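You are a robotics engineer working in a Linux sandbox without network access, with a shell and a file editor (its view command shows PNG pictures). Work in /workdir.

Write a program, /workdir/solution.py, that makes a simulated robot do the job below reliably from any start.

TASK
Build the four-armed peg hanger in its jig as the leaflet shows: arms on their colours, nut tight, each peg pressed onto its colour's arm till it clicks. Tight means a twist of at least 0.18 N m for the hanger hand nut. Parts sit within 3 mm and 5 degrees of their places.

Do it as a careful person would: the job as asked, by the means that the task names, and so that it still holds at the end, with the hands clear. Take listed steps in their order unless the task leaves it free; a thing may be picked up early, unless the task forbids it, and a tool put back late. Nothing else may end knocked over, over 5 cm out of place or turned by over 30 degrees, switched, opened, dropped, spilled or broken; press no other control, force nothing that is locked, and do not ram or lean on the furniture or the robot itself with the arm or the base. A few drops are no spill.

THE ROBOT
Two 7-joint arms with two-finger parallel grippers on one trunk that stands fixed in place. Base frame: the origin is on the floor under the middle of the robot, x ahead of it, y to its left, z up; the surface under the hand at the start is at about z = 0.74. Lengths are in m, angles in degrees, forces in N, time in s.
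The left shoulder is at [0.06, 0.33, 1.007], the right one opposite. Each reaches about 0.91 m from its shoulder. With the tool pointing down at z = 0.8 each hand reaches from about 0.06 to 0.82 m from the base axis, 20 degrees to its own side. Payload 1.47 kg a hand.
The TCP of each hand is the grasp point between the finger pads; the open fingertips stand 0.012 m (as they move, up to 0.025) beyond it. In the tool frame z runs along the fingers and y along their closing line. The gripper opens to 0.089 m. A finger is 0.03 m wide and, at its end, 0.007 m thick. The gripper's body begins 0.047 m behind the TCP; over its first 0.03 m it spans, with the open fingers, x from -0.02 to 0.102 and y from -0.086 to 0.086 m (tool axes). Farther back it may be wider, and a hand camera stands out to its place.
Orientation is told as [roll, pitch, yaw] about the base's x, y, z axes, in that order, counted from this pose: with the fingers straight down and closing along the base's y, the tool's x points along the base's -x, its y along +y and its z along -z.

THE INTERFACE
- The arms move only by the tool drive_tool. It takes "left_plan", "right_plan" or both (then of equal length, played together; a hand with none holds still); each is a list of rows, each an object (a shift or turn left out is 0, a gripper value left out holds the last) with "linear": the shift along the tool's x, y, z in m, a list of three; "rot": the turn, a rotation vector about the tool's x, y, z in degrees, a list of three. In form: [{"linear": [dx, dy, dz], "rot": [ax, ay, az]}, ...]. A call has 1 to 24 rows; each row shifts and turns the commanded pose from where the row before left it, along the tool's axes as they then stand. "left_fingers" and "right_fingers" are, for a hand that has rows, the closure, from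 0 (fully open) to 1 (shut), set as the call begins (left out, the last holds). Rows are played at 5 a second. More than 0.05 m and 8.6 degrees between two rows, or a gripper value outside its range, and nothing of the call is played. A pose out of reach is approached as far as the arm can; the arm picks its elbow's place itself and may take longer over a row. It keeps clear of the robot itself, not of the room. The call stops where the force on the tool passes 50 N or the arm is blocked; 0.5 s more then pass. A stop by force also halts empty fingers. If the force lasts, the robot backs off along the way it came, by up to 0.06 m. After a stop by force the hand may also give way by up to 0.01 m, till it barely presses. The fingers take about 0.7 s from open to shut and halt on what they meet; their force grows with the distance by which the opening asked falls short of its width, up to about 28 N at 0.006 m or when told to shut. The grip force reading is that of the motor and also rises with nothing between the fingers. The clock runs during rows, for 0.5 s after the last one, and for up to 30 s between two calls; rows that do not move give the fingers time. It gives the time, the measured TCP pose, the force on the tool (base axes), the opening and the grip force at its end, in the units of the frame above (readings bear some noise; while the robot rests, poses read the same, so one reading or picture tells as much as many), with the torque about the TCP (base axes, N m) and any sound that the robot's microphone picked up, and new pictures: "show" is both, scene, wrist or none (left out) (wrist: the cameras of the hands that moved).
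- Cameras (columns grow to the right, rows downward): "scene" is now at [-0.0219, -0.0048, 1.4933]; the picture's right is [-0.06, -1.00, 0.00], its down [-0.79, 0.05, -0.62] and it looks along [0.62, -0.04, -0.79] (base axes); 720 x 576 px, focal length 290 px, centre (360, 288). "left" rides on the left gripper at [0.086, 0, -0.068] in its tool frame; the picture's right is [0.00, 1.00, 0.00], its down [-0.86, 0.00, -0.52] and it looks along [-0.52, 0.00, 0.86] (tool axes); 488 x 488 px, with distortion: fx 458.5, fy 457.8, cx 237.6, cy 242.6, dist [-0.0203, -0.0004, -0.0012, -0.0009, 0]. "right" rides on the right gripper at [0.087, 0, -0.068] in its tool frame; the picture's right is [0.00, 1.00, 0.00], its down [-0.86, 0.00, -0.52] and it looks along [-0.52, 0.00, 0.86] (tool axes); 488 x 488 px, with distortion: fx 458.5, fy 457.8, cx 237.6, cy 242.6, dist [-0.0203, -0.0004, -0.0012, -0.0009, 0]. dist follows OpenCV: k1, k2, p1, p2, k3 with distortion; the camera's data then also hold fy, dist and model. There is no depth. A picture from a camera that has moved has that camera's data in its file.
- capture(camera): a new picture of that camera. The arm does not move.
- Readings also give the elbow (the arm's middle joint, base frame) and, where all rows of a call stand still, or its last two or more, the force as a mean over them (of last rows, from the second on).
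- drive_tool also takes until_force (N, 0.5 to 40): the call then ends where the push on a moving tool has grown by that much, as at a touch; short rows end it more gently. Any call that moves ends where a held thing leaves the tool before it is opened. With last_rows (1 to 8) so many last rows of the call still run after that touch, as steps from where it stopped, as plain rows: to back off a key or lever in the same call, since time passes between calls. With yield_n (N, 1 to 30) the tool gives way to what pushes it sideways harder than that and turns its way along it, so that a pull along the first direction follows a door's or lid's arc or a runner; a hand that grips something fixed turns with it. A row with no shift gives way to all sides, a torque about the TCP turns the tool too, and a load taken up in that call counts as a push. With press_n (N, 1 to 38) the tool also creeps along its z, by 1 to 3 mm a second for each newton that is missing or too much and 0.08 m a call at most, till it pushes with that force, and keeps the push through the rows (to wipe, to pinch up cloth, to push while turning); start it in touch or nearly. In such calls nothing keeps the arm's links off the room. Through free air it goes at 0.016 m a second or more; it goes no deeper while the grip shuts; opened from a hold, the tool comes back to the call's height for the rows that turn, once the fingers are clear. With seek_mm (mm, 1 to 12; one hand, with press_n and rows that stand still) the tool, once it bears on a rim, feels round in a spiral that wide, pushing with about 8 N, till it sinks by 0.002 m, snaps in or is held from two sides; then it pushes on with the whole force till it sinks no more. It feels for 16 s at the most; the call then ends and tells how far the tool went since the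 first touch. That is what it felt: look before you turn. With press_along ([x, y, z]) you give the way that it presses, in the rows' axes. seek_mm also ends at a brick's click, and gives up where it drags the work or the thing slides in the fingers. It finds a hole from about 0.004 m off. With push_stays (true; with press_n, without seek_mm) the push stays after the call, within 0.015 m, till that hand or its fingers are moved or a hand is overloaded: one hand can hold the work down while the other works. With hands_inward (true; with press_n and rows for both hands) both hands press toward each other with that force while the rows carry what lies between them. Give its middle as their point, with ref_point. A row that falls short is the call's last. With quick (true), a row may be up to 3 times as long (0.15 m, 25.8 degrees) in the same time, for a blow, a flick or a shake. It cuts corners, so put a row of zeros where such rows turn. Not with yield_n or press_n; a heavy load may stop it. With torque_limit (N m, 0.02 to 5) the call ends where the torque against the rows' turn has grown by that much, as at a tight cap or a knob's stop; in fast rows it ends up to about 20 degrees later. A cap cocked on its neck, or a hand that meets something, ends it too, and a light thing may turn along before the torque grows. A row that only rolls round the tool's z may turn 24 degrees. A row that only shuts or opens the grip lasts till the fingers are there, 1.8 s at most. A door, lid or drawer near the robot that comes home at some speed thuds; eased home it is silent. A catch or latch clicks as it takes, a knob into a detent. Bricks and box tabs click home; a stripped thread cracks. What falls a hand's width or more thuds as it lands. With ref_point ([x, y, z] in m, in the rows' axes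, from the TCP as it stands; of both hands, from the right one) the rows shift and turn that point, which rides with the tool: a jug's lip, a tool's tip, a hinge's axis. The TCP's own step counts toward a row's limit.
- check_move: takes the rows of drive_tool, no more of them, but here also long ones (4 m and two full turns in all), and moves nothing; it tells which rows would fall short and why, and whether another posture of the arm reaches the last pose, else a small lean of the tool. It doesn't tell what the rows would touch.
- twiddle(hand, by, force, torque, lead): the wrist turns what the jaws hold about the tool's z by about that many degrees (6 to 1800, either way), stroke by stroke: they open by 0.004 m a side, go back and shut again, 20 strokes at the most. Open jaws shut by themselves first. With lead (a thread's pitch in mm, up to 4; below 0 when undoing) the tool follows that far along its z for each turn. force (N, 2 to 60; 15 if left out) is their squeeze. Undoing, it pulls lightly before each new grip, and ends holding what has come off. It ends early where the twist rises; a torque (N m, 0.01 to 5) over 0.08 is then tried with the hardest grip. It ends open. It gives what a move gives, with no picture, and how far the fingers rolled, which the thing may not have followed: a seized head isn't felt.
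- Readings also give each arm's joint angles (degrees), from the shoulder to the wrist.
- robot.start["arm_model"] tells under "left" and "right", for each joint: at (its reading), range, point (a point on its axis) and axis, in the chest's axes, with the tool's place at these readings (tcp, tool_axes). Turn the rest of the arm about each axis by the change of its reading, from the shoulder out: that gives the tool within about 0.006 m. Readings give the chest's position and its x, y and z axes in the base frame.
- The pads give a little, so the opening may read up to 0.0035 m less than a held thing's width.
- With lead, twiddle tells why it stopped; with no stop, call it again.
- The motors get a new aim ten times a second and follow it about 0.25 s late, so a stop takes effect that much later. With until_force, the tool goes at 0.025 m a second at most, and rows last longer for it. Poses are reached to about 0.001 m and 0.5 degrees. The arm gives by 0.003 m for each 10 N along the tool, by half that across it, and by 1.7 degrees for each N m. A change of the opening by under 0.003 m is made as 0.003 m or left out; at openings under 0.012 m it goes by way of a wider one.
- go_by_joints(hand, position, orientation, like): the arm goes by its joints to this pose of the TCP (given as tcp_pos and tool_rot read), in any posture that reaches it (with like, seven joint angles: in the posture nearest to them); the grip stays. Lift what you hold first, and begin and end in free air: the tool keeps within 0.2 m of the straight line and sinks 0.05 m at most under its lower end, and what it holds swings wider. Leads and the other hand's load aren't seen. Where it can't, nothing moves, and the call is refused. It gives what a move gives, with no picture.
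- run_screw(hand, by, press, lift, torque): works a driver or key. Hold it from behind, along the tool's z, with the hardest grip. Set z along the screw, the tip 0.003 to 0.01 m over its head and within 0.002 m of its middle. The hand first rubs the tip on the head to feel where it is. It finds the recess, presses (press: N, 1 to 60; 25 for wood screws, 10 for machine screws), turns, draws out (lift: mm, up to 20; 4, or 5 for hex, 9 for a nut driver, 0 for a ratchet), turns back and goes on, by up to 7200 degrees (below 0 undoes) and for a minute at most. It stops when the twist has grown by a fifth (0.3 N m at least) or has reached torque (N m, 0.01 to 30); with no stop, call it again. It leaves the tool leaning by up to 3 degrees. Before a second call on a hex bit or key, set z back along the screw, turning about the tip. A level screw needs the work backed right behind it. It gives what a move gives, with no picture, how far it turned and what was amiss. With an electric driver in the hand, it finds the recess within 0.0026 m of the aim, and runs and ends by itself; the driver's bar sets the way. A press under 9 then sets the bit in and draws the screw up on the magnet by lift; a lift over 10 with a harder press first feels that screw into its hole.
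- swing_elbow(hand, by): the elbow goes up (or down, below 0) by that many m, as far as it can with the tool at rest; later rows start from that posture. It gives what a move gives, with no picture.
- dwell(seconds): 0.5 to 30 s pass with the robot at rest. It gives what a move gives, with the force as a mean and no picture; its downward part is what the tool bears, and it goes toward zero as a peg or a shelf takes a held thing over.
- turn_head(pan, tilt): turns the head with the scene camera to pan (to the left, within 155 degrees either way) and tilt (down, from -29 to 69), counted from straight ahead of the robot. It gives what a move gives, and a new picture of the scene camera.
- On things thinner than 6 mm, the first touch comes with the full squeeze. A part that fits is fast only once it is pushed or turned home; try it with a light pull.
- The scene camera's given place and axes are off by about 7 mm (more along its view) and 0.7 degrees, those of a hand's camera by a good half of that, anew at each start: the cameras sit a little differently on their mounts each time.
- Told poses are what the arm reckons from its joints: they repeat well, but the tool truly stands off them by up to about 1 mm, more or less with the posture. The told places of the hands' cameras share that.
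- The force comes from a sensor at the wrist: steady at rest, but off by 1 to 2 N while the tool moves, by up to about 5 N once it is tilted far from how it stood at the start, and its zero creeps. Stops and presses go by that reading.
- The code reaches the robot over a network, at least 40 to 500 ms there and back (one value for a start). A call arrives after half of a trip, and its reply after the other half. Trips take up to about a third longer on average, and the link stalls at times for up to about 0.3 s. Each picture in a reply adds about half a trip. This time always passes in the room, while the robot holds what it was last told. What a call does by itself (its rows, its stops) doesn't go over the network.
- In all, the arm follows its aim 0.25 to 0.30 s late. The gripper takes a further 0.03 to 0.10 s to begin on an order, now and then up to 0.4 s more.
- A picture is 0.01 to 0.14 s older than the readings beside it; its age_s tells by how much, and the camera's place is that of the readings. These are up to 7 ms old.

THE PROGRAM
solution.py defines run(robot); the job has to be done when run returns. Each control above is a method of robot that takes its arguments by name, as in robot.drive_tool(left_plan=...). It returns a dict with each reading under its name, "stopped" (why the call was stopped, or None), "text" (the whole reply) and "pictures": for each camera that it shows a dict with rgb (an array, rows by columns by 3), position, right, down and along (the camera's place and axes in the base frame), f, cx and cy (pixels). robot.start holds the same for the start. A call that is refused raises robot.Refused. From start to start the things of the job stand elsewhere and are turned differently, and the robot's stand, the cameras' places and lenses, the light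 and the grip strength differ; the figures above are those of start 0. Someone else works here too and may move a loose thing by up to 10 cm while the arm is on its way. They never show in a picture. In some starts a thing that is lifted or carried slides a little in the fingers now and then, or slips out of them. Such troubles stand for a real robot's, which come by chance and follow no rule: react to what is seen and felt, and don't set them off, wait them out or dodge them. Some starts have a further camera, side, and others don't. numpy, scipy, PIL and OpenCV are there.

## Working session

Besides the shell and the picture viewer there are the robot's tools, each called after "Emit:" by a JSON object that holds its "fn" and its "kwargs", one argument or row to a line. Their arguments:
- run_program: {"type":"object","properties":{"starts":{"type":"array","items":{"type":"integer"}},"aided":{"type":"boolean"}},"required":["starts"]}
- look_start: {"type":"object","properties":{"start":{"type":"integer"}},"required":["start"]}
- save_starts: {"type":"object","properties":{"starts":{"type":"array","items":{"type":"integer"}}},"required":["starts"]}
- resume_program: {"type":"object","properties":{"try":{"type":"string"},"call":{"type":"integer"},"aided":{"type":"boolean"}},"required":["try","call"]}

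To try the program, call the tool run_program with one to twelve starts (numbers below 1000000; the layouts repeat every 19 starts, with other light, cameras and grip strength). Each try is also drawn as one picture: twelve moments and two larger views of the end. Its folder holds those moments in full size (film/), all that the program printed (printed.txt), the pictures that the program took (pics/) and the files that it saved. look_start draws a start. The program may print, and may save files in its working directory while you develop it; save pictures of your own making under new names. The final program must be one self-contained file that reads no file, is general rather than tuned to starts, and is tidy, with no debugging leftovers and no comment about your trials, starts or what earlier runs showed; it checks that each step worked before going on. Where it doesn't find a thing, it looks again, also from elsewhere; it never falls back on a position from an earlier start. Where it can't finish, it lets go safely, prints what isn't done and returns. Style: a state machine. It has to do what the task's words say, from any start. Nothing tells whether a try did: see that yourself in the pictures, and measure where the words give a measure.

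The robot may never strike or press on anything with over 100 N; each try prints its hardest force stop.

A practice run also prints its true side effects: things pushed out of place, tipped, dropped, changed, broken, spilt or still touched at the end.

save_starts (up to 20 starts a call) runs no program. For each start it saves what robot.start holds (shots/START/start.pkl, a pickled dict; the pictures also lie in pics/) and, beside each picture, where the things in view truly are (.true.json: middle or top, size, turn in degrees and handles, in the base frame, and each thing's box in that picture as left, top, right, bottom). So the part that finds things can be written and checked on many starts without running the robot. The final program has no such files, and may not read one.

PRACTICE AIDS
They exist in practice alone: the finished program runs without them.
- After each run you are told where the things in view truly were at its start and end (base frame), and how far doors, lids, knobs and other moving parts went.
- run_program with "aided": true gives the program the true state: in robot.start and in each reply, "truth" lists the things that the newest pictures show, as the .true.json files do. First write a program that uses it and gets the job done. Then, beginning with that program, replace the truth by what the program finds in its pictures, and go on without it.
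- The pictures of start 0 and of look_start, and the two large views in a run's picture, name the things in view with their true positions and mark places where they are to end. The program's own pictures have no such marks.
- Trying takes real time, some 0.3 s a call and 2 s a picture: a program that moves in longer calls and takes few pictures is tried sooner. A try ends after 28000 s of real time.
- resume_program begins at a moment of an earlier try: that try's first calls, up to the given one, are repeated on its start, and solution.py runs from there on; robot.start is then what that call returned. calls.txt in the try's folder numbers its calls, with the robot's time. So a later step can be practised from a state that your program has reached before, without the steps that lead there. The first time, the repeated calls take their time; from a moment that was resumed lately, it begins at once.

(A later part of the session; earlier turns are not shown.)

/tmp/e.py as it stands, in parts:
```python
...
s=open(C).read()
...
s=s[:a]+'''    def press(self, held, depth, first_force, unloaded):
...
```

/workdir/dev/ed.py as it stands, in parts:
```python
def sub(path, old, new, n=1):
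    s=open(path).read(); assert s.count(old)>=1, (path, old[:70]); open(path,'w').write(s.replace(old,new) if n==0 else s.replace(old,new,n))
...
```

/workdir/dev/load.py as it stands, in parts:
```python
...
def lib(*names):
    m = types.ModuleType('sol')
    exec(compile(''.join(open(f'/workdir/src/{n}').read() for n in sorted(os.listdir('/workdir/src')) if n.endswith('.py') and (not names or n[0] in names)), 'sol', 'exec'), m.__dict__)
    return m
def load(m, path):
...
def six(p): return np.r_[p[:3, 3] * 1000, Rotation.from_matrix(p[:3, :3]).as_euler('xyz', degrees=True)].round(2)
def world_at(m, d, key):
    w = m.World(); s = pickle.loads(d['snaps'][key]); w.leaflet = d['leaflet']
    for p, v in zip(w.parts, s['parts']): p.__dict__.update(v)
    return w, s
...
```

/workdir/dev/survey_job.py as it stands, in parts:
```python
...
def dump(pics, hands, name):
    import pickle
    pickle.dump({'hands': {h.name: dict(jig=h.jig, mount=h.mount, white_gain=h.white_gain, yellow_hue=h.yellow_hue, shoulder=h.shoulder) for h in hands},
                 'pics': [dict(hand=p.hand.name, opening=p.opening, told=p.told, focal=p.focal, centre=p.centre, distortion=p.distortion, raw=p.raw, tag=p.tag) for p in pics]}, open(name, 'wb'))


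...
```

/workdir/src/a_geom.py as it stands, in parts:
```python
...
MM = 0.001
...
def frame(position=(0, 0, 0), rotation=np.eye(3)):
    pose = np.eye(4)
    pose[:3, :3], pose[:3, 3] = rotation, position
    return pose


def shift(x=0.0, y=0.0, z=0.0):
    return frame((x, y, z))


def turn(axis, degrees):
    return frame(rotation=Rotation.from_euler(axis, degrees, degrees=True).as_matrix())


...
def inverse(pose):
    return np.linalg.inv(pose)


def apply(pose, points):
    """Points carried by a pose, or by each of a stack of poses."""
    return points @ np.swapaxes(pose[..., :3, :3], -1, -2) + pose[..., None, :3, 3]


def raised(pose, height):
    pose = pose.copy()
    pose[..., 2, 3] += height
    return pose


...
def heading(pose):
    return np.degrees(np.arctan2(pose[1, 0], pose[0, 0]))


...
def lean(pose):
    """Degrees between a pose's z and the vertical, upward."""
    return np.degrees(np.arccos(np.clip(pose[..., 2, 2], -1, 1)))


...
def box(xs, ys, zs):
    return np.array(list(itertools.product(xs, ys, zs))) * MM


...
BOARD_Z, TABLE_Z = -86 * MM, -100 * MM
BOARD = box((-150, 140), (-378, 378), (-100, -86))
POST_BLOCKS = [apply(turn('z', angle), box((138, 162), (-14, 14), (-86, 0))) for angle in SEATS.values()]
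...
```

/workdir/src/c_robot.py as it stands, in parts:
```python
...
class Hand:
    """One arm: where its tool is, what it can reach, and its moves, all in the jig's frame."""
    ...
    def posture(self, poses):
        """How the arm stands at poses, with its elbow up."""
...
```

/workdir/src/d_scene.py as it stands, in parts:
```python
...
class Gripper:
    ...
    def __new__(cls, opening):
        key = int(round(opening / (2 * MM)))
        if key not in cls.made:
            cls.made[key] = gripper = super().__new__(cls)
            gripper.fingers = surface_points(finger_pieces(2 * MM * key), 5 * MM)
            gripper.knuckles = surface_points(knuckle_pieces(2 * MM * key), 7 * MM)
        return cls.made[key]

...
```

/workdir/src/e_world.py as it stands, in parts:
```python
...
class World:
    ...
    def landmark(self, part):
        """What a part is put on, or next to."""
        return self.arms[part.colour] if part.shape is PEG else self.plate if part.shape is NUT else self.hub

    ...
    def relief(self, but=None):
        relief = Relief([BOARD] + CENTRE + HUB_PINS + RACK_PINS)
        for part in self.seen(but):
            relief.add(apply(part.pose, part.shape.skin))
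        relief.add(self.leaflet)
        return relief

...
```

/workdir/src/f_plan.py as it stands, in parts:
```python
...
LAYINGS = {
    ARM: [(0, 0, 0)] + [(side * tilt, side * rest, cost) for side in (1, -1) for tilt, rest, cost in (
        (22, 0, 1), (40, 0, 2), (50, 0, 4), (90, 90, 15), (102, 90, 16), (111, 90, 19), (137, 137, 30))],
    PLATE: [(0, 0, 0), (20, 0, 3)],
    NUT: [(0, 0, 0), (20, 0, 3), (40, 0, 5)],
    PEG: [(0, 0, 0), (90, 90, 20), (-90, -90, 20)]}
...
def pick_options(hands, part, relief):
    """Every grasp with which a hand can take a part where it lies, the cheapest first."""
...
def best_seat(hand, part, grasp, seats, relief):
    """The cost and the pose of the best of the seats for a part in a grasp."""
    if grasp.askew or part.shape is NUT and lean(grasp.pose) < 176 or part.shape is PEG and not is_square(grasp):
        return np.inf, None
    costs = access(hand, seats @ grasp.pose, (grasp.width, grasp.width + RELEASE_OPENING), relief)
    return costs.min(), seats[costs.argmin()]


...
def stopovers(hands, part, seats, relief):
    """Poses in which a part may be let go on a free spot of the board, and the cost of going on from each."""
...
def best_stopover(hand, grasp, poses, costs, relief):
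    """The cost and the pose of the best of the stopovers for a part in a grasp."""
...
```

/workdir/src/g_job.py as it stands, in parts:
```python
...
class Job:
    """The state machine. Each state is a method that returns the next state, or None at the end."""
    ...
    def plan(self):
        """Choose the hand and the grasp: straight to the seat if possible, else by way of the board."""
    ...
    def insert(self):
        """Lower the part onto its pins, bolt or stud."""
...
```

```bash
cd /workdir && cat dev/debug.py dev/build.sh dev/ed.py dev/load.py dev/t9.py dev/t18.py dev/t11.py dev/show.sh; ls runs
```

```text
# ================= development wrapper (not part of the final program)
import pickle, time, traceback, os
np.set_printoptions(suppress=True, linewidth=250, precision=2)
LOG = open('log.txt', 'w'); PICS = []; CALLS = [0]; SNAPS = {}; JOB = [None]
def log(*a): print(*a, file=LOG, flush=True)
def six(p): return np.r_[p[:3, 3] / MM, Rotation.from_matrix(p[:3, :3]).as_euler('xyz', degrees=True)].round(2)
def mmdeg(s): return np.r_[s[:3] / MM, np.degrees(s[3:])].round(2)

class Spy:
    def __init__(self, robot): self._r = robot; self.start = robot.start; self.Refused = robot.Refused
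    def __getattr__(self, name):
        def f(**k):
            r = getattr(self._r, name)(**k); CALLS[0] += 1
            if name != 'capture':
                h = k.get('hand') or ('left' if 'left_plan' in k else 'right')
                extra = [l for l in r['text'].splitlines() if not l.startswith(('t:', 'left_', 'right_', 'chest', 'head')) and 'joints allow' not in l]
                extra = [l.replace('the force on the tool changed by as much as was asked; the commanded pose now lies on the row\'s line, as far along as the tool got', 'TOUCH') for l in extra]
                if abs(r[h + '_elbow'][1]) > 0.46: extra.append(f'ELBOW {r[h + "_elbow"]}')
                o = ' '.join(f'{a[-7:]}={np.round(b, 2)}' for a, b in k.items() if 'plan' not in a and a != 'hand')
                log(f'    #{CALLS[0]} t{r["t"]} {h[0]} {name if name != "drive_tool" else len(k[h + "_plan"])}', o or '', r[h + '_tcp_pos'], r[h + '_tool_rot'] if np.linalg.norm(r[h + '_force']) > 3 else '', 'F', r[h + '_force'], 'T', r[h + '_wrist_torque'], 'w', r[h + '_grip_width'], r[h + '_grip_force'], ' | '.join(extra)[:600])
            return r
        return f

_look = Hand.look
def look(self):
    p = _look(self); p.index = len(PICS)
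    PICS.append(dict(hand=self.name, opening=p.opening, told=p.told, told_tool=p.told_tool, focal=p.focal, centre=p.centre, distortion=p.distortion,
                     raw=cv2.imencode('.png', p.raw)[1], tag=STATE[0], call=CALLS[0]))
    log(f'   pic {p.index} #{CALLS[0]} off', mmdeg(self.offset)[:3], 'J', self.reading('joint angles')); return p
Hand.look = look
MEASURES = []
_wm = World.measure
def wm(self, part, guess, doubt, pictures, blinds=(), **o):
    f = _wm(self, part, guess, doubt, pictures, blinds, **o); ax = o.get('axes', guess)
    log(f'   measure {part} pics {[p.index for p in pictures]} sup {f.support:.2f} n {f.count} pose', six(f.pose), 'step', mmdeg(step_between(ax, f.pose @ inverse(guess) @ ax)))
    MEASURES.append(dict(part=self.parts.index(part) if part in self.parts else -1, guess=guess, doubt=doubt, pics=[p.index for p in pictures], o=o, fit=tuple(f), poses=[q.pose for q in self.parts]))
    return f
World.measure = wm
_rec = recognise
def recognise(shape, colour, clump, pictures, others):
    f = _rec(shape, colour, clump, pictures, others)
    log(f'   recognise {colour} {shape.name} pics {[p.index for p in pictures]} clump {len(clump)} {(clump.mean(0) / MM).round()} sup {f.support:.2f} n {f.count} pose', six(f.pose)); return f

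STATE = ['']
STOP = lambda job: False
_lg = Job.open_up
def lg(self, *a):
    if self.seat is not None: log('  let go', self.part, mmdeg(step_between(self.seat, self.hand.pose @ inverse(self.grasp.pose))), self.hand.clicked)
    return _lg(self, *a)
Job.open_up = lg
HAND_KEYS = ('jig', 'mount', 'told_mount', 'offset', 'white_gain', 'aim', 'parked', 'shoulder', 'reply', 'clicked')
def snapshot(job, name):
    idx = lambda p: None if p is None else job.world.parts.index(p)
    rest = {k: v for k, v in job.__dict__.items() if k not in ('hands', 'world', 'part', 'hand', 'grasp', 'attempts', 'misses', 'trouble', 'pictures', 'to_review', 'find_jig')}
    return pickle.dumps(dict(state=name, hands={h.name: {k: ({a: b for a, b in h.reply.items() if a not in ('pictures', 'truth')} if k == 'reply' else getattr(h, k)) for k in HAND_KEYS} for h in job.hands},
                parts=[{k: v for k, v in p.__dict__.items() if k != 'shape'} for p in job.world.parts], part=idx(job.part),
                hand=job.hand and job.hand.name, grasp=job.grasp and tuple(job.grasp), rest=rest))
def wrap(name):
    f = getattr(Job, name)
    def g(self, *a):
        STATE[0] = name; SNAPS[CALLS[0], name] = snapshot(self, name); t0 = time.process_time()
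        log(f'STATE {name} #{CALLS[0]} {self.part}')
        if name in ('press_home', 'tighten'): log('  short', mmdeg(step_between(self.seat, self.hand.pose @ inverse(self.grasp.pose))), 'seat', six(self.seat))
        if name == 'straighten' and self.hand.clicked: log('  let go', self.part, mmdeg(step_between(self.seat, self.held)), 'True+')
        if name == 'review': log('  OFF', [round(off_line(a) / MM, 1) for a in self.world.arms.values()])
        if name == 'next_step' and STOP(self): return self.withdraw
        try: r = f(self, *a)
        except Trouble as t: log('TROUBLE', type(t).__name__, t); raise
        if name == 'survey':
            for h in self.hands: log('  CAL', h.name, six(h.jig), mmdeg(step_between(np.eye(4), h.mount)), (h.told_mount[:3, 3] / MM).round(2), h.white_gain)
            log('  missing', [str(p) for p in self.world.parts if p.pose is None], 'leaflet', (self.world.leaflet[[0, -1]] / MM).round().tolist())
        if name in ('plan', 'pick', 'deliver'): log('  grasp', self.hand.name, six(self.grasp.pose), 'askew', self.grasp.askew, 'w', round(self.grasp.width, 4), 'cpu', round(time.process_time() - t0, 1))
        return r
    g.__name__ = name
    setattr(Job, name, g)
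for n in 'find_jig survey next_step examine search plan pick deliver set_down insert verify tighten review recover withdraw give_up press_home take_stock straighten realign'.split():
    if hasattr(Job, n): wrap(n)

def restore(robot, path, call, name):
    d = pickle.load(open(path, 'rb')); s = pickle.loads(d['snaps'][call, name])
    job = Job.__new__(Job); job.hands = []; job.world = World(); job.world.leaflet = d['leaflet']
    for n in ('right', 'left'):
        h = Hand.__new__(Hand); h.robot, h.name, h.side, h.clicked = robot, n, 1 if n == 'left' else -1, False; h.__dict__.update(s['hands'][n]); job.hands.append(h)
    for p, v in zip(job.world.parts, s['parts']): p.__dict__.update(v)
    job.part = None if s['part'] is None else job.world.parts[s['part']]
    job.hand = next((h for h in job.hands if h.name == s['hand']), None); g = s['grasp']; job.grasp = g and (Grasp(g[0], g[2], g[3], False) if np.ndim(g[1]) else Grasp(*g))
    job.attempts = Counter(); job.misses = Counter(); job.trouble = None; job.calibrated = True; job.seat = None; job.__dict__.update({k: v for k, v in s['rest'].items() if k != 'seats'}); CALLS[0] = call
    return job

def run(robot):
    spy = Spy(robot)
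    job = restore(spy, *RESUME) if RESUME else Job(spy)
    try:
        if 'experiment' in globals(): experiment(job)
        else:
            if RESUME: job.find_jig = getattr(job, RESUME[2])
            job.run()
    except Exception: log(traceback.format_exc()); print(traceback.format_exc()[-600:])
    finally:
        pickle.dump(dict(hands={h.name: {k: getattr(h, k) for k in HAND_KEYS[:5] + ('shoulder',)} for h in job.hands}, pics=PICS, snaps=SNAPS, measures=MEASURES, leaflet=job.world.leaflet.astype(np.float32)), open('dump.pkl', 'wb'))
#!/bin/bash
# build.sh [resume-tuple] [extra file]
cd /workdir; cat src/*.py dev/debug.py > solution.py; echo "RESUME = ${1:-None}" >> solution.py
[ -n "$2" ] && cat $2 >> solution.py
python3 -c "import ast;ast.parse(open('solution.py').read())"; cd /tmp && python3 -c "
import sys,time; t=time.time(); exec(open('/workdir/solution.py').read()); print('ok',round(time.time()-t,1),{k.name:len(v) for k,v in GRASPS.items()})"
def sub(path, old, new, n=1):
    s=open(path).read(); assert s.count(old)>=1, (path, old[:70]); open(path,'w').write(s.replace(old,new) if n==0 else s.replace(old,new,n))
A,B,C,D,W,F,G=['/workdir/src/'+x for x in 'a_geom.py b_vision.py c_robot.py d_scene.py e_world.py f_plan.py g_job.py'.split()]
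DBG='/workdir/dev/debug.py'
import pickle, types, numpy as np, cv2, sys, os
def lib(*names):
    m = types.ModuleType('sol')
    exec(compile(''.join(open(f'/workdir/src/{n}').read() for n in sorted(os.listdir('/workdir/src')) if n.endswith('.py') and (not names or n[0] in names)), 'sol', 'exec'), m.__dict__)
    return m
def load(m, path):
    d = pickle.load(open(path, 'rb'))
    hands = {}
    for n, h in d['hands'].items():
        hands[n] = types.SimpleNamespace(name=n, opening=0.089, **h)
    pics = []
    for p in d['pics']:
        h = hands[p['hand']]; h.opening = p['opening']; h.told = lambda p=p: p['told_tool']
        raw = p['raw'] if getattr(p['raw'], 'ndim', 1) == 3 else cv2.imdecode(p['raw'], 1)
        t = p['told']
        pic = m.Picture(dict(rgb=raw, position=t[:3, 3], right=t[:3, 0], down=t[:3, 1], along=t[:3, 2], f=p['focal'][0], fy=p['focal'][1], cx=p['centre'][0], cy=p['centre'][1], dist=p['distortion']), h)
        pic.tag = p['tag']; pics.append(pic)
    return hands, pics, d
def mont(ims, cols, out='/workdir/pics/m.png', scale=1.0, labels=None):
    ims = [np.ascontiguousarray(i) for i in ims]
    if scale != 1: ims = [cv2.resize(i, None, fx=scale, fy=scale, interpolation=cv2.INTER_AREA if scale < 1 else cv2.INTER_CUBIC) for i in ims]
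    h = max(i.shape[0] for i in ims); w = max(i.shape[1] for i in ims)
    rows = -(-len(ims) // cols); M = np.zeros((rows * h, cols * w, 3), np.uint8)
    for k, i in enumerate(ims):
        i = i.copy()
        cv2.putText(i, str(labels[k] if labels else k), (3, 14), 0, 0.5, (255, 0, 0), 1)
        M[k // cols * h:k // cols * h + i.shape[0], k % cols * w:k % cols * w + i.shape[1]] = i
    cv2.imwrite(out, M[..., ::-1])

np.set_printoptions(suppress=True, linewidth=250, precision=2)
from scipy.spatial.transform import Rotation
def six(p): return np.r_[p[:3, 3] * 1000, Rotation.from_matrix(p[:3, :3]).as_euler('xyz', degrees=True)].round(2)
def world_at(m, d, key):
    w = m.World(); s = pickle.loads(d['snaps'][key]); w.leaflet = d['leaflet']
    for p, v in zip(w.parts, s['parts']): p.__dict__.update(v)
    return w, s
def draw(m, pic, shape, pose, im=None, col=(255, 255, 255), z=1):
    im = cv2.resize(pic.raw, None, fx=z, fy=z, interpolation=cv2.INTER_CUBIC) if im is None else im
    pts, _ = m.outline(pic, shape, pose, 2.0); r, _ = m.rims(pic, shape, pose)
    for u in pic.project(m.apply(pose, np.r_[pts, r])): cv2.circle(im, tuple(np.rint((u + .5) * z - .5).astype(int).tolist()), 0, col, -1)
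    return im
import sys,time; sys.path.insert(0,'dev')
from load import *
m=lib(); MM=1e-3
print({k.name:len(v) for k,v in m.GRASPS.items()})
def mk(s):
    H=[]
    for n in ('right','left'):
        h=m.Hand.__new__(m.Hand); h.name,h.side=n,1 if n=='left' else -1; h.__dict__.update(s['hands'][n]); H.append(h)
    return H
def chain(run,key,fix=None):
    d=pickle.load(open(f'runs/{run}/dump.pkl','rb')); w,s=world_at(m,d,key); part=w.parts[s['part']]
    if fix is not None: part.pose=fix(part.pose)
    job=m.Job.__new__(m.Job); job.hands=mk(s); job.world=w; job.part=part; job.seats=s['rest']['seats']; print(run,part,six(part.pose))
    for i in range(5):
        t=time.time()
        try: job.plan()
        except m.Trouble as e: print('  ',e); return
        g=job.grasp; tool=part.pose@g.pose
        print('  pick',job.hand.name,six(g.pose),g.askew,'tool',six(tool)[:3],'lean',round(180-m.lean(tool)),'spare',round(float(job.hand.posture(tool).spare),3),'cpu',round(time.time()-t,1))
        part.pose=None; relief=w.relief()
        c,seat=m.best_seat(job.hand,part,g,job.seats,relief)
        if c<np.inf: print('  seat',round(c,1)); return
        c,pose=m.best_stopover(job.hand,g,*m.stopovers(job.hands,part,job.seats,relief),relief)
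        print('  lay',round(c,1),six(pose),'lean',round(180-m.lean(pose@g.pose)))
        roll=six(pose)[3]; rest=min(m.LAYINGS[part.shape],key=lambda l:abs(l[0]-roll))[1]
        mid=m.apply(pose,part.shape.middle[None])[0]; p=m.shift(*mid[:2],0)@m.turn('z',m.heading(pose))@m.turn('x',rest)@m.frame(-part.shape.middle)
        part.pose=m.raised(p,m.BOARD_Z-m.apply(p,part.shape.cloud)[:,2].min())
if __name__=='__main__':
    chain('009_start26',(196,'plan'),lambda p:p@m.ARM.look_alikes[1])
    chain('009_start29',(171,'plan'))
    chain('009_start28',(138,'plan'))
    chain('009_start22',(227,'plan'))
    chain('009_start22',(77,'plan'))
import sys; sys.path.insert(0,'dev')
from load import *
m=lib(); MM=1e-3
def hands_at(s):
    out=[]
    for n in ('right','left'):
        H=m.Hand.__new__(m.Hand); H.__dict__.update(s['hands'][n]); H.name=n; H.side=1 if n=='left' else -1; out.append(H)
    return out
if __name__=='__main__':
  hands,pics,d=load(m,'runs/015_start56/dump.pkl')
  for k in ((496,'pick'),(508,'deliver'),(676,'pick'),(687,'deliver')):
    w,s=world_at(m,d,k); part=w.parts[s['part']]; H=[h for h in hands_at(s) if h.name==s['hand']][0]; g=m.Grasp(*s['grasp'])
    seats=w.landmark(part).pose@s['rest']['places']; rel=w.relief(part); P=seats@g.pose
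    print(k,'spare',H.posture(P).spare*1e3,'bend',H.posture(P).bend,'twist',H.posture(P).twist,'effort',m.effort(H,P),'room',m.Gripper(g.width+0.009).room(rel,P)*1e3,m.Gripper(g.width+0.009).room(rel,m.backed(P))*1e3, 'back spare',H.posture(m.backed(P)).spare*1e3)
  print(w.leaflet[[0,-1]])
  for pitch in (0,12,24,36,48):
    for sg in (1,-1):
      for gr in m.GRASPS[m.PEG]:
        if abs(six(gr.pose)[4]-sg*pitch)<1 and abs(gr.pose[1,1])>.9 and gr.pose[1,1]>0:
            P=seats@gr.pose; print(sg*pitch,H.posture(P).spare*1e3,m.effort(H,P),m.Gripper(0.021).room(rel,P)*1e3)
import sys,time; sys.path.insert(0,'dev')
from load import *
m=lib()
for run in sys.argv[1:]:
    hands,pics,d=load(m,f'runs/009_start{run}/dump.pkl'); seen={}
    for k in sorted(d['snaps']):
        if k[1]!='plan': continue
        w,s=world_at(m,d,k); part=w.parts[s['part']]
        if part.shape is m.PEG: continue
        seen[str(part)]=seen.get(str(part),0)+1
        if seen[str(part)]>2: continue
        k0=max(q[0] for q in d['snaps'] if q[1] in('examine','search') and q[0]<k[0])
        P=[pics[j] for j,p in enumerate(d['pics']) if k0<p['call']<=k[0]][-3:]
        old=part.pose; t=time.time(); cl=w.traces(part,P,old[:3,3])[0]
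        f=m.recognise(part.shape,part.colour,cl,P,w.others(part)); t=time.time()-t; ok=w.identify(part,cl,P)
        print(run,str(part)[:10],six(old),'->',six(f.pose),round(f.support,2),'flat' if part.doubt is m.FLAT else '',round(t,1))
#!/bin/bash
# show.sh run from to [width]
awk -v a=$2 -v b=$3 '{ if (match($0,/#[0-9]+/)) n=substr($0,RSTART+1,RLENGTH-1)+0; if (n>=a && n<=b) print }' /workdir/runs/$1/log.txt | grep -v "^   pic" | sed -e 's/  */ /g' -e 's/, /,/g' -e 's/stopped in row \([0-9]*\) ([a-z]* hand):/row\1/' | cut -c1-${4:-200}
002_start1
003_start0
004_start0
005_start0
006_start18
007_start10
007_start12
007_start14
007_start16
007_start3
007_start7
008_start1
008_start2
009_start20
009_start21
009_start22
009_start26
009_start28
009_start29
009_start33
009_start37
010_start21
011_start21
012_start21
013_start21
014_start21
015_start39
015_start41
015_start45
015_start47
015_start48
015_start56
```

```bash
cd /workdir && python3 - <<'E'
import sys; sys.path.insert(0,'dev')
from ed import *
sub(A,"BOARD = box((-150, 140), (-378, 378), (-100, -86))","BOARD = box((-150, 150), (-380, 380), (-100, -86))")
E
cat > dev/t19.py <<'E'
import sys,time; sys.path.insert(0,'dev')
from load import *
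m=lib(); MM=1e-3
def hands_at(s):
    out=[]
    for n in ('right','left'):
        H=m.Hand.__new__(m.Hand); H.__dict__.update(s['hands'][n]); H.name=n; H.side=1 if n=='left' else -1; out.append(H)
    return out
def job_at(run,key):
    d=pickle.load(open(f'runs/{run}/dump.pkl','rb')); w,s=world_at(m,d,key); part=w.parts[s['part']]
    job=m.Job.__new__(m.Job); job.hands=hands_at(s); job.world=w; job.part=part
    job.attempts=m.Counter(); job.misses=m.Counter(); job.blocked=[]
    if 'places' in s['rest']: job.places=s['rest']['places']
    else: job.places=m.inverse(w.landmark(part).pose)@s['rest']['seats']
    return job
def chain(run,key,fix=None):
    job=job_at(run,key); w,part=job.world,job.part
    if fix is not None: part.pose=fix(part.pose)
    print(run,part,six(part.pose),'leaflet',(w.leaflet[[0,-1]]*1e3).round().tolist())
    for i in range(5):
        t=time.time()
        print('  options',len(m.pick_options(job.hands,part,w.relief(part))))
        try: job.plan()
        except m.Trouble as e: print('  ',e); return
        g=job.grasp; tool=part.pose@g.pose
        print('  pick',job.hand.name,six(g.pose),g.askew,'tool',six(tool)[:3],'lean',round(180-m.lean(tool)),'spare',round(float(job.hand.posture(tool).spare),3),'cpu',round(time.time()-t,1))
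        part.pose=None; relief=w.relief()
        c,seat=m.best_seat(job.hand,part,g,job.seats,relief)
        if c<np.inf: print('  seat',round(c,1)); return
        c,pose=m.best_stopover(job.hand,g,*m.stopovers(job.hands,part,job.seats,relief),relief)
        print('  lay',round(c,1),six(pose),'lean',round(180-m.lean(pose@g.pose)))
        roll=six(pose)[3]; rest=min(m.LAYINGS[part.shape],key=lambda l:abs(l[0]-roll))[1]
        mid=m.apply(pose,part.shape.middle[None])[0]; p=m.shift(*mid[:2],0)@m.turn('z',m.heading(pose))@m.turn('x',rest)@m.frame(-part.shape.middle)
        part.pose=m.raised(p,m.BOARD_Z-m.apply(p,part.shape.cloud)[:,2].min())
if __name__=='__main__':
    chain('015_start45',(188,'plan'))
    chain('015_start48',(208,'plan'))
E
python3 dev/t19.py; grep -n "STATE plan" -A1 runs/015_start45/log.txt | head -40
```

```text
015_start45 green arm [ 173.89  -53.64  -87.2  -136.47    0.08  -90.28] leaflet [[200.0, -292.0, -96.0], [505.0, 155.0, 175.0]]
  options 0
   no grasp reaches it
015_start48 yellow arm [175.12  35.71 -87.11 133.88  -0.33  93.11] leaflet [[240.0, -262.0, -96.0], [553.0, 192.0, 175.0]]
  options 0
   no grasp reaches it
95:STATE plan #74 blue arm
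96-  grasp left [  0.   -0.   26.8 180.    0.   -0. ] askew False w 0.018 cpu 1.2
--
137:STATE plan #101 blue arm
138-  grasp right [ -0.    0.   26.8 180.    0.  180. ] askew False w 0.018 cpu 0.2
--
184:STATE plan #128 yellow arm
185-  grasp left [  0.   -0.   26.8 180.    0.   -0. ] askew False w 0.018 cpu 0.2
--
239:STATE plan #163 pink arm
240-  grasp right [  0.   -0.   26.8 180.    0.   -0. ] askew False w 0.018 cpu 0.2
--
283:STATE plan #188 green arm
284-  grasp left [-30.   -11.74 -15.34  30.    -0.   180.  ] askew True w 0.0206 cpu 1.3
--
309:STATE plan #205 green arm
310-  grasp right [ -6.58 -13.19 -17.84  30.75 -12.09 172.89] askew True w 0.0206 cpu 1.2
--
332:STATE plan #219 green arm
333-  grasp right [ -6.58 -13.19 -17.84  30.75 -12.09 172.89] askew True w 0.0206 cpu 1.3
--
355:STATE plan #233 green arm
356-  grasp right [ -6.58 -13.19 -17.84  30.75 -12.09 172.89] askew True w 0.0206 cpu 1.2
--
421:STATE plan #284 green arm
422-  grasp right [ -6.58 -13.19 -17.84  30.75 -12.09 172.89] askew True w 0.0206 cpu 1.3
--
447:STATE plan #301 green arm
448-  grasp right [ -6.58 -13.19 -17.84  30.75 -12.09 172.89] askew True w 0.0206 cpu 1.3
--
473:STATE plan #318 green arm
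474-  grasp right [ -6.58 -13.19 -17.84  30.75 -12.09 172.89] askew True w 0.0206 cpu 1.3
--
497:STATE plan #333 green arm
498-  grasp right [ -6.58 -13.19 -17.84  30.75 -12.09 172.89] askew True w 0.0206 cpu 1.3
--
563:STATE plan #384 green arm
564-  grasp right [ -6.58 -13.19 -17.84  30.75 -12.09 172.89] askew True w 0.0206 cpu 1.2
--
587:STATE plan #399 green arm
```

```bash
cd /workdir && for r in 007_start12 007_start7 007_start10 009_start26 009_start29 015_start45 015_start48; do echo == $r; grep -h "recognise.* arm" runs/$r/log.txt | head -4 | cut -c1-170; grep -h "leaflet" runs/$r/log.txt | cut -c1-200; done; dev/show.sh 015_start45 188 235 220 | head -70
```

```text
== 007_start12
== 007_start7
== 007_start10
== 009_start26
   recognise yellow arm pics [18, 20, 6, 19] clump 1015 [ 61. 179. -75.] sup 0.90 n 433 pose [ 59.75 180.55 -84.66   5.06   0.03  -0.03]
   recognise blue arm pics [20, 19, 21, 7] clump 1154 [142. 250. -80.] sup 0.92 n 334 pose [143.62 249.79 -84.76  -2.48   0.12  -5.28]
   recognise green arm pics [17, 6, 7, 18] clump 1293 [177. -53. -88.] sup 0.98 n 444 pose [ 173.65  -53.88  -86.54 -135.34    0.4   -90.29]
   recognise pink arm pics [10, 8, 9, 6] clump 1092 [  75. -273.  -76.] sup 1.00 n 408 pose [  74.24 -273.84  -85.89   -0.1    -0.12   64.9 ]
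  missing [] leaflet [[204.0, -300.0, -96.0], [501.0, 167.0, 175.0]]
== 009_start29
   recognise yellow arm pics [18, 6, 17, 7] clump 1429 [178.  35. -87.] sup 0.98 n 406 pose [175.77  36.26 -85.95 138.76  -0.14  93.13]
   recognise blue arm pics [18, 22, 20, 19] clump 1160 [ 60. 234. -76.] sup 1.00 n 463 pose [ 60.2  235.1  -84.34  -0.48  -0.03  -0.04]
   recognise green arm pics [17, 9, 7, 6] clump 1260 [  13. -132.  -74.] sup 1.00 n 456 pose [  14.18 -133.    -85.77   -0.73   -0.65   57.14]
   recognise pink arm pics [9, 8, 10, 11] clump 1058 [  59. -234.  -77.] sup 1.00 n 422 pose [  59.65 -235.48  -85.32   -6.1    -0.06    0.06]
  missing [] leaflet [[240.0, -263.0, -96.0], [553.0, 189.0, 175.0]]
== 015_start45
   recognise yellow arm pics [18, 20, 6, 19] clump 949 [ 63. 180. -76.] sup 0.97 n 438 pose [ 60.69 179.77 -85.82  -5.5    0.11   0.12]
   recognise blue arm pics [20, 19, 21, 7] clump 1217 [146. 251. -81.] sup 0.84 n 308 pose [145.2  251.05 -85.81  -0.01  -0.17  -5.26]
   recognise green arm pics [17, 6, 7, 18] clump 1332 [177. -53. -88.] sup 0.97 n 437 pose [ 173.93  -53.24  -86.7  -135.95    0.23  -90.2 ]
   recognise pink arm pics [10, 8, 9, 6] clump 1197 [  73. -274.  -76.] sup 0.89 n 348 pose [  72.69 -273.66  -85.27    6.09   -0.07   64.81]
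  missing [] leaflet [[200.0, -292.0, -96.0], [505.0, 155.0, 175.0]]
== 015_start48
   recognise yellow arm pics [18, 6, 17, 7] clump 1356 [178.  35. -87.] sup 0.98 n 403 pose [176.03  35.92 -86.39 138.06   0.2   93.03]
   recognise blue arm pics [18, 22, 20, 19] clump 1110 [ 60. 234. -76.] sup 1.00 n 429 pose [ 59.85 234.93 -84.65   0.3   -0.18  -0.03]
   recognise green arm pics [17, 9, 7, 6] clump 1287 [  13. -133.  -74.] sup 1.00 n 453 pose [  14.13 -132.98  -85.49    0.04   -0.1    57.13]
   recognise pink arm pics [7, 9, 8, 10] clump 1104 [  59. -234.  -77.] sup 1.00 n 405 pose [  60.   -235.52  -85.51   -4.53   -0.04    0.02]
  missing [] leaflet [[240.0, -262.0, -96.0], [553.0, 192.0, 175.0]]
 recognise green arm pics [50,51,52] clump 4251 [178. -54. -88.] sup 0.99 n 640 pose [ 173.89 -53.64 -87.2 -136.47 0.08 -90.28]
STATE plan #188 green arm
 grasp left [-30. -11.74 -15.34 30. -0. 180. ] askew True w 0.0206 cpu 1.3
STATE pick #188 green arm
 #189 t342.1 r 10 [0.4797,-0.2538,0.969] F [0.4,-0.5,-0.4] T [0.05,0.06,-0.01] w 0.0887 0.0 
 #190 t344.9 r 10 [0.3692,-0.4497,1.0806] F [0.9,-0.5,-0.3] T [0.06,0.12,-0.01] w 0.0887 0.0 
 #191 t348.7 l 15 [0.573,-0.0551,0.8159] F [-0.2,-0.1,-0.4] T [0.02,-0.03,0.01] w 0.0267 0.1 
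 #192 t349.8 l 2 fingers=0.66 [0.573,-0.0549,0.816] F [0.0,0.1,-0.3] T [-0.01,0.0,0.01] w 0.0307 0.1 
 measure green arm pics [53] sup 0.93 n 199 pose [ 173.99 -55.56 -86.96 -136.42 -0.57 -90.4 ] step [ 1.91 -0.26 -0.1 0.04 0.56 -0.37]
 #194 t351.4 l 2 [0.578,-0.0561,0.7935] F [-0.2,0.0,-0.2] T [0.0,-0.02,0.01] w 0.0307 0.1 
 #195 t353.4 l 6 l_force=5 [0.5822,-0.0566,0.7781] F [0.0,0.2,0.1] T [-0.03,0.02,0.0] w 0.0307 0.0 row6 TOUCH
TROUBLE Lost the fingers met something on the way to it
STATE recover #195 green arm
 #196 t355.0 l 4 [0.5747,-0.0561,0.8065] F [0.0,0.1,-0.2] T [-0.02,0.0,0.0] w 0.0307 0.1 
STATE next_step #196 green arm
STATE examine #196 green arm
 #197 t358.8 l 15 [0.3706,0.3892,1.0806] F [0.3,-0.1,0.0] T [0.01,0.06,0.01] w 0.0307 0.0 
 #198 t362.1 r 12 [0.4779,-0.2589,0.9706] F [0.1,-0.6,-0.3] T [0.07,0.01,-0.01] w 0.0887 0.0 
 #199 t365.2 r 12 [0.5772,-0.0861,0.8436] F [0.5,-0.4,-0.6] T [0.06,0.07,-0.02] w 0.0884 0.1 
 #201 t369.5 r 16 [0.5725,-0.067,0.8407] F [0.3,-0.6,-0.6] T [0.07,0.03,0.0] w 0.0887 0.1 
 #203 t372.7 r 10 [0.5791,-0.0719,0.8553] F [0.4,-0.7,-0.4] T [0.09,0.04,0.0] w 0.0887 0.1 
 #204 t375.3 r 9 [0.5853,-0.0765,0.843] F [0.0,-0.3,-0.4] T [0.03,-0.01,-0.01] w 0.0887 0.1 
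 recognise green arm pics [54,55,56] clump 4375 [177. -54. -87.] sup 0.97 n 668 pose [ 174.25 -53.37 -87.01 -136.2 0.12 -90.28]
STATE plan #205 green arm
 grasp right [ -6.58 -13.19 -17.84 30.75 -12.09 172.89] askew True w 0.0206 cpu 1.2
STATE pick #205 green arm
 #206 t380.7 r 12 fingers=0.66 [0.5776,-0.0712,0.8473] F [0.4,-0.3,-0.2] T [0.03,0.04,-0.02] w 0.0304 0.1 
 #207 t383.6 r 11 fingers=0.66 [0.5718,-0.0667,0.8168] F [0.4,-0.3,-0.3] T [0.02,0.04,-0.01] w 0.0304 0.1 
 measure green arm pics [57] sup 0.91 n 202 pose [ 174.22 -54.62 -87.66 -136.39 -0.27 -90.28] step [ 1.25 0.47 0.44 -0.19 0.27 -0.27]
 #209 t385.2 r 2 [0.5767,-0.0727,0.7949] F [0.7,-0.2,-0.2] T [0.03,0.08,-0.03] w 0.0304 0.0 
 #210 t387.4 r 6 l_force=5 [0.5813,-0.0766,0.7771] F [0.3,-0.5,-0.4] T [0.05,0.02,-0.01] w 0.0304 0.2 row6 TOUCH
TROUBLE Lost the fingers met something on the way to it
STATE recover #210 green arm
 #211 t388.8 r 3 [0.5737,-0.07,0.8052] F [0.3,-0.9,-0.3] T [0.11,0.03,0.01] w 0.0304 0.0 
STATE next_step #211 green arm
STATE examine #211 green arm
 #212 t392.0 r 12 [0.5785,-0.085,0.8417] F [0.2,-0.2,-0.5] T [0.03,0.02,-0.02] w 0.0304 0.0 
 #213 t393.8 r 2 fingers=0.0 [0.5784,-0.0851,0.8415] F [0.1,-0.4,-0.6] T [0.06,0.01,-0.02] w 0.0887 0.1 
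 #215 t397.9 r 15 [0.5695,-0.0715,0.8389] F [0.6,-0.7,0.1] T [0.1,0.09,0.01] w 0.0887 0.0 
 #217 t401.0 r 10 [0.5781,-0.0731,0.8406] F [0.3,-0.6,-0.6] T [0.07,0.02,-0.01] w 0.0887 0.0 
 #218 t403.6 r 9 [0.5857,-0.0753,0.8413] F [0.4,-0.7,-0.5] T [0.07,0.05,-0.01] w 0.0887 0.1 
 recognise green arm pics [58,59,60] clump 4498 [177. -54. -87.] sup 0.97 n 668 pose [ 174.13 -53.45 -87.24 -136.59 0.04 -90.28]
STATE plan #219 green arm
 grasp right [ -6.58 -13.19 -17.84 30.75 -12.09 172.89] askew True w 0.0206 cpu 1.3
STATE pick #219 green arm
 #220 t409.1 r 12 fingers=0.66 [0.579,-0.0709,0.8469] F [0.6,-0.8,-0.5] T [0.11,0.06,-0.01] w 0.0304 0.0 
 #221 t412.1 r 11 fingers=0.66 [0.572,-0.0659,0.8173] F [0.3,-0.3,-0.3] T [0.02,0.01,-0.02] w 0.0304 0.1 
 measure green arm pics [61] sup 0.91 n 201 pose [ 174.35 -54.44 -87.65 -136.64 -0.26 -90.27] step [ 0.99 0.12 0.45 -0.04 0.22 -0.21]
 #223 t413.6 r 2 [0.5774,-0.0726,0.7942] F [0.6,-0.4,-0.4] T [0.03,0.07,-0.02] w 0.0304 0.0 
 #224 t415.9 r 6 l_force=5 [0.5818,-0.0779,0.777] F [0.5,-0.6,-0.5] T [0.06,0.05,-0.01] w 0.0304 0.2 row6 TOUCH
TROUBLE Lost the fingers met something on the way to it
STATE recover #224 green arm
 #225 t417.3 r 3 [0.5743,-0.0702,0.805] F [0.1,0.0,-0.6] T [-0.03,-0.01,-0.01] w 0.0304 0.1 
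STATE next_step #225 green arm
STATE examine #225 green arm
 #226 t420.9 r 14 [0.5788,-0.0856,0.8417] F [0.7,-0.5,-0.3] T [0.06,0.1,-0.01] w 0.0304 0.0 
 #227 t422.7 r 2 fingers=0.0 [0.5788,-0.0856,0.8417] F [0.6,-0.5,-0.4] T [0.06,0.08,-0.02] w 0.0887 0.1 
 #229 t426.8 r 15 [0.5693,-0.0715,0.839] F [0.4,-0.4,-0.3] T [0.05,0.04,0.0] w 0.0887 0.0 
 #231 t430.0 r 10 [0.5784,-0.0733,0.8403] F [0.2,-0.5,-0.4] T [0.06,0.01,-0.01] w 0.0887 0.0 
 #232 t432.6 r 9 [0.5852,-0.0759,0.8414] F [0.9,-0.6,-0.6] T [0.06,0.11,-0.03] w 0.0887 0.1 
 recognise green arm pics [62,63,64] clump 4541 [177. -54. -88.] sup 0.98 n 672 pose [ 174.35 -53.43 -87.19 -136.48 0.07 -90.27]
STATE plan #233 green arm
 grasp right [ -6.58 -13.19 -17.84 30.75 -12.09 172.89] askew True w 0.0206 cpu 1.2
STATE pick #233 green arm
 #234 t438.0 r 12 fingers=0.66 [0.5787,-0.0707,0.8467] F [0.6,-0.2,-1.0] T [-0.01,0.05,-0.02] w 0.0307 0.0 
 #235 t441.0 r 11 fingers=0.66 [0.5719,-0.0664,0.8167] F [0.5,-0.8,0.0] T [0.1,0.06,0.0] w 0.0307 0.1 grep: runs/007_start12/log.txt: No such file or directory
grep: runs/007_start12/log.txt: No such file or directory
grep: runs/007_start7/log.txt: No such file or directory
grep: runs/007_start7/log.txt: No such file or directory
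grep: runs/007_start10/log.txt: No such file or directory
grep: runs/007_start10/log.txt: No such file or directory
```

```bash
cd /workdir && ls; ls shots | head -30; ls shots/7 shots/7/pics; python3 -c "
import json
for s in (7,10,12):
    d=json.load(open(f'shots/{s}/pics/000_scene.true.json'))
    for t in (d if isinstance(d,list) else d['things']): 
        if 'arm' in t['name'] or 'leaf' in t['name'] or 'jig' in t['name'] or 'hub' in t['name']: print(s,{k:v for k,v in t.items() if k not in ('box',)})
"
```

```text
dev
pics
runs
shots
solution.py
src
start0
tools_overview.py
0
1
10
11
12
13
14
15
16
17
18
2
3
4
5
6
7
8
9
shots/7:
pics
start.pkl

shots/7/pics:
000_left.json
000_left.png
000_left.true.json
000_right.json
000_right.png
000_right.true.json
000_scene.json
000_scene.png
000_scene.true.json
000_side.json
000_side.png
000_side.true.json
7 {'name': 'pink hanger arm', 'centre': [0.485, -0.304, 0.762], 'size': [0.149, 0.018, 0.017], 'yaw': 65.0, 'tilt': 0, 'foot_top_z': [0.754, 0.771]}
7 {'name': 'yellow hanger arm', 'centre': [0.471, 0.15, 0.762], 'size': [0.149, 0.018, 0.017], 'yaw': 0.0, 'tilt': 0, 'foot_top_z': [0.754, 0.771]}
7 {'name': 'blue hanger arm', 'centre': [0.555, 0.22, 0.762], 'size': [0.149, 0.018, 0.017], 'yaw': -5.0, 'tilt': 0, 'foot_top_z': [0.754, 0.771]}
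7 {'name': 'green hanger arm', 'centre': [0.591, -0.084, 0.747], 'size': [0.149, 0.018, 0.017], 'yaw': -90.0, 'tilt': 137, 'foot_top_z': [0.735, 0.76]}
10 {'name': 'pink hanger arm', 'centre': [0.671, -0.265, 0.762], 'size': [0.149, 0.018, 0.017], 'yaw': 0.0, 'tilt': 0, 'foot_top_z': [0.754, 0.771]}
10 {'name': 'yellow hanger arm', 'centre': [0.793, 0.006, 0.747], 'size': [0.149, 0.018, 0.017], 'yaw': 93.0, 'tilt': 137, 'foot_top_z': [0.735, 0.76]}
10 {'name': 'blue hanger arm', 'centre': [0.671, 0.205, 0.762], 'size': [0.149, 0.018, 0.017], 'yaw': 0.0, 'tilt': 0, 'foot_top_z': [0.754, 0.771]}
10 {'name': 'green hanger arm', 'centre': [0.625, -0.163, 0.762], 'size': [0.149, 0.018, 0.017], 'yaw': 57.0, 'tilt': 0, 'foot_top_z': [0.754, 0.771]}
12 {'name': 'pink hanger arm', 'centre': [0.548, -0.281, 0.762], 'size': [0.149, 0.018, 0.017], 'yaw': 177.0, 'tilt': 0, 'foot_top_z': [0.754, 0.771]}
12 {'name': 'yellow hanger arm', 'centre': [0.586, 0.155, 0.747], 'size': [0.149, 0.018, 0.017], 'yaw': 95.0, 'tilt': 137, 'foot_top_z': [0.735, 0.76]}
12 {'name': 'blue hanger arm', 'centre': [0.493, 0.154, 0.762], 'size': [0.149, 0.018, 0.017], 'yaw': -122.0, 'tilt': 0, 'foot_top_z': [0.754, 0.771]}
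12 {'name': 'green hanger arm', 'centre': [0.281, 0.008, 0.762], 'size': [0.149, 0.018, 0.017], 'yaw': -147.0, 'tilt': 0, 'foot_top_z': [0.754, 0.771]}
```

```bash
cd /workdir && cat > dev/t20.py <<'E'
import sys; sys.path.insert(0,'dev')
from t19 import *
for run,key in (('015_start45',(188,'plan')),('015_start48',(208,'plan'))):
    job=job_at(run,key); w,part=job.world,job.part; p0=part.pose; rel=w.relief(part)
    for dx in (0,2,4,6,8,10,12,16,20):
        part.pose=m.shift(dx*MM)@p0
        o=m.pick_options(job.hands,part,rel)
        print(run,dx,len(o),[(round(x.cost,1),x.hand.name[0],round(180-m.lean(part.pose@x.grasp.pose))) for x in o[:4]])
E
python3 dev/t20.py; ls runs/007_start12 runs/007_start12/pics | head -30
```

```text
015_start45 0 0 []
015_start45 2 0 []
015_start45 4 0 []
015_start45 6 0 []
015_start45 8 0 []
015_start45 10 0 []
015_start45 12 0 []
015_start45 16 0 []
015_start45 20 0 []
015_start48 0 0 []
015_start48 2 0 []
015_start48 4 0 []
015_start48 6 6 [(np.float64(8.7), 'r', 21), (np.float64(8.7), 'r', 21), (np.float64(8.9), 'r', 21), (np.float64(8.9), 'r', 21)]
015_start48 8 6 [(np.float64(8.9), 'r', 21), (np.float64(8.9), 'r', 21), (np.float64(9.1), 'r', 21), (np.float64(9.1), 'r', 21)]
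015_start48 10 2 [(np.float64(7.7), 'r', 21), (np.float64(7.7), 'r', 21)]
015_start48 12 2 [(np.float64(7.9), 'r', 21), (np.float64(7.9), 'r', 21)]
015_start48 16 0 []
015_start48 20 0 []
runs/007_start12:
calls.txt
film
film.png
pics
printed.txt
solution.py
survey.pkl

runs/007_start12/pics:
000_left.json
000_left.png
000_right.json
000_right.png
000_scene.json
000_scene.png
004_right.json
004_right.png
006_right.json
006_right.png
009_right.json
009_right.png
011_right.json
011_right.png
014_right.json
014_right.png
016_right.json
016_right.png
020_right.json
020_right.png
```

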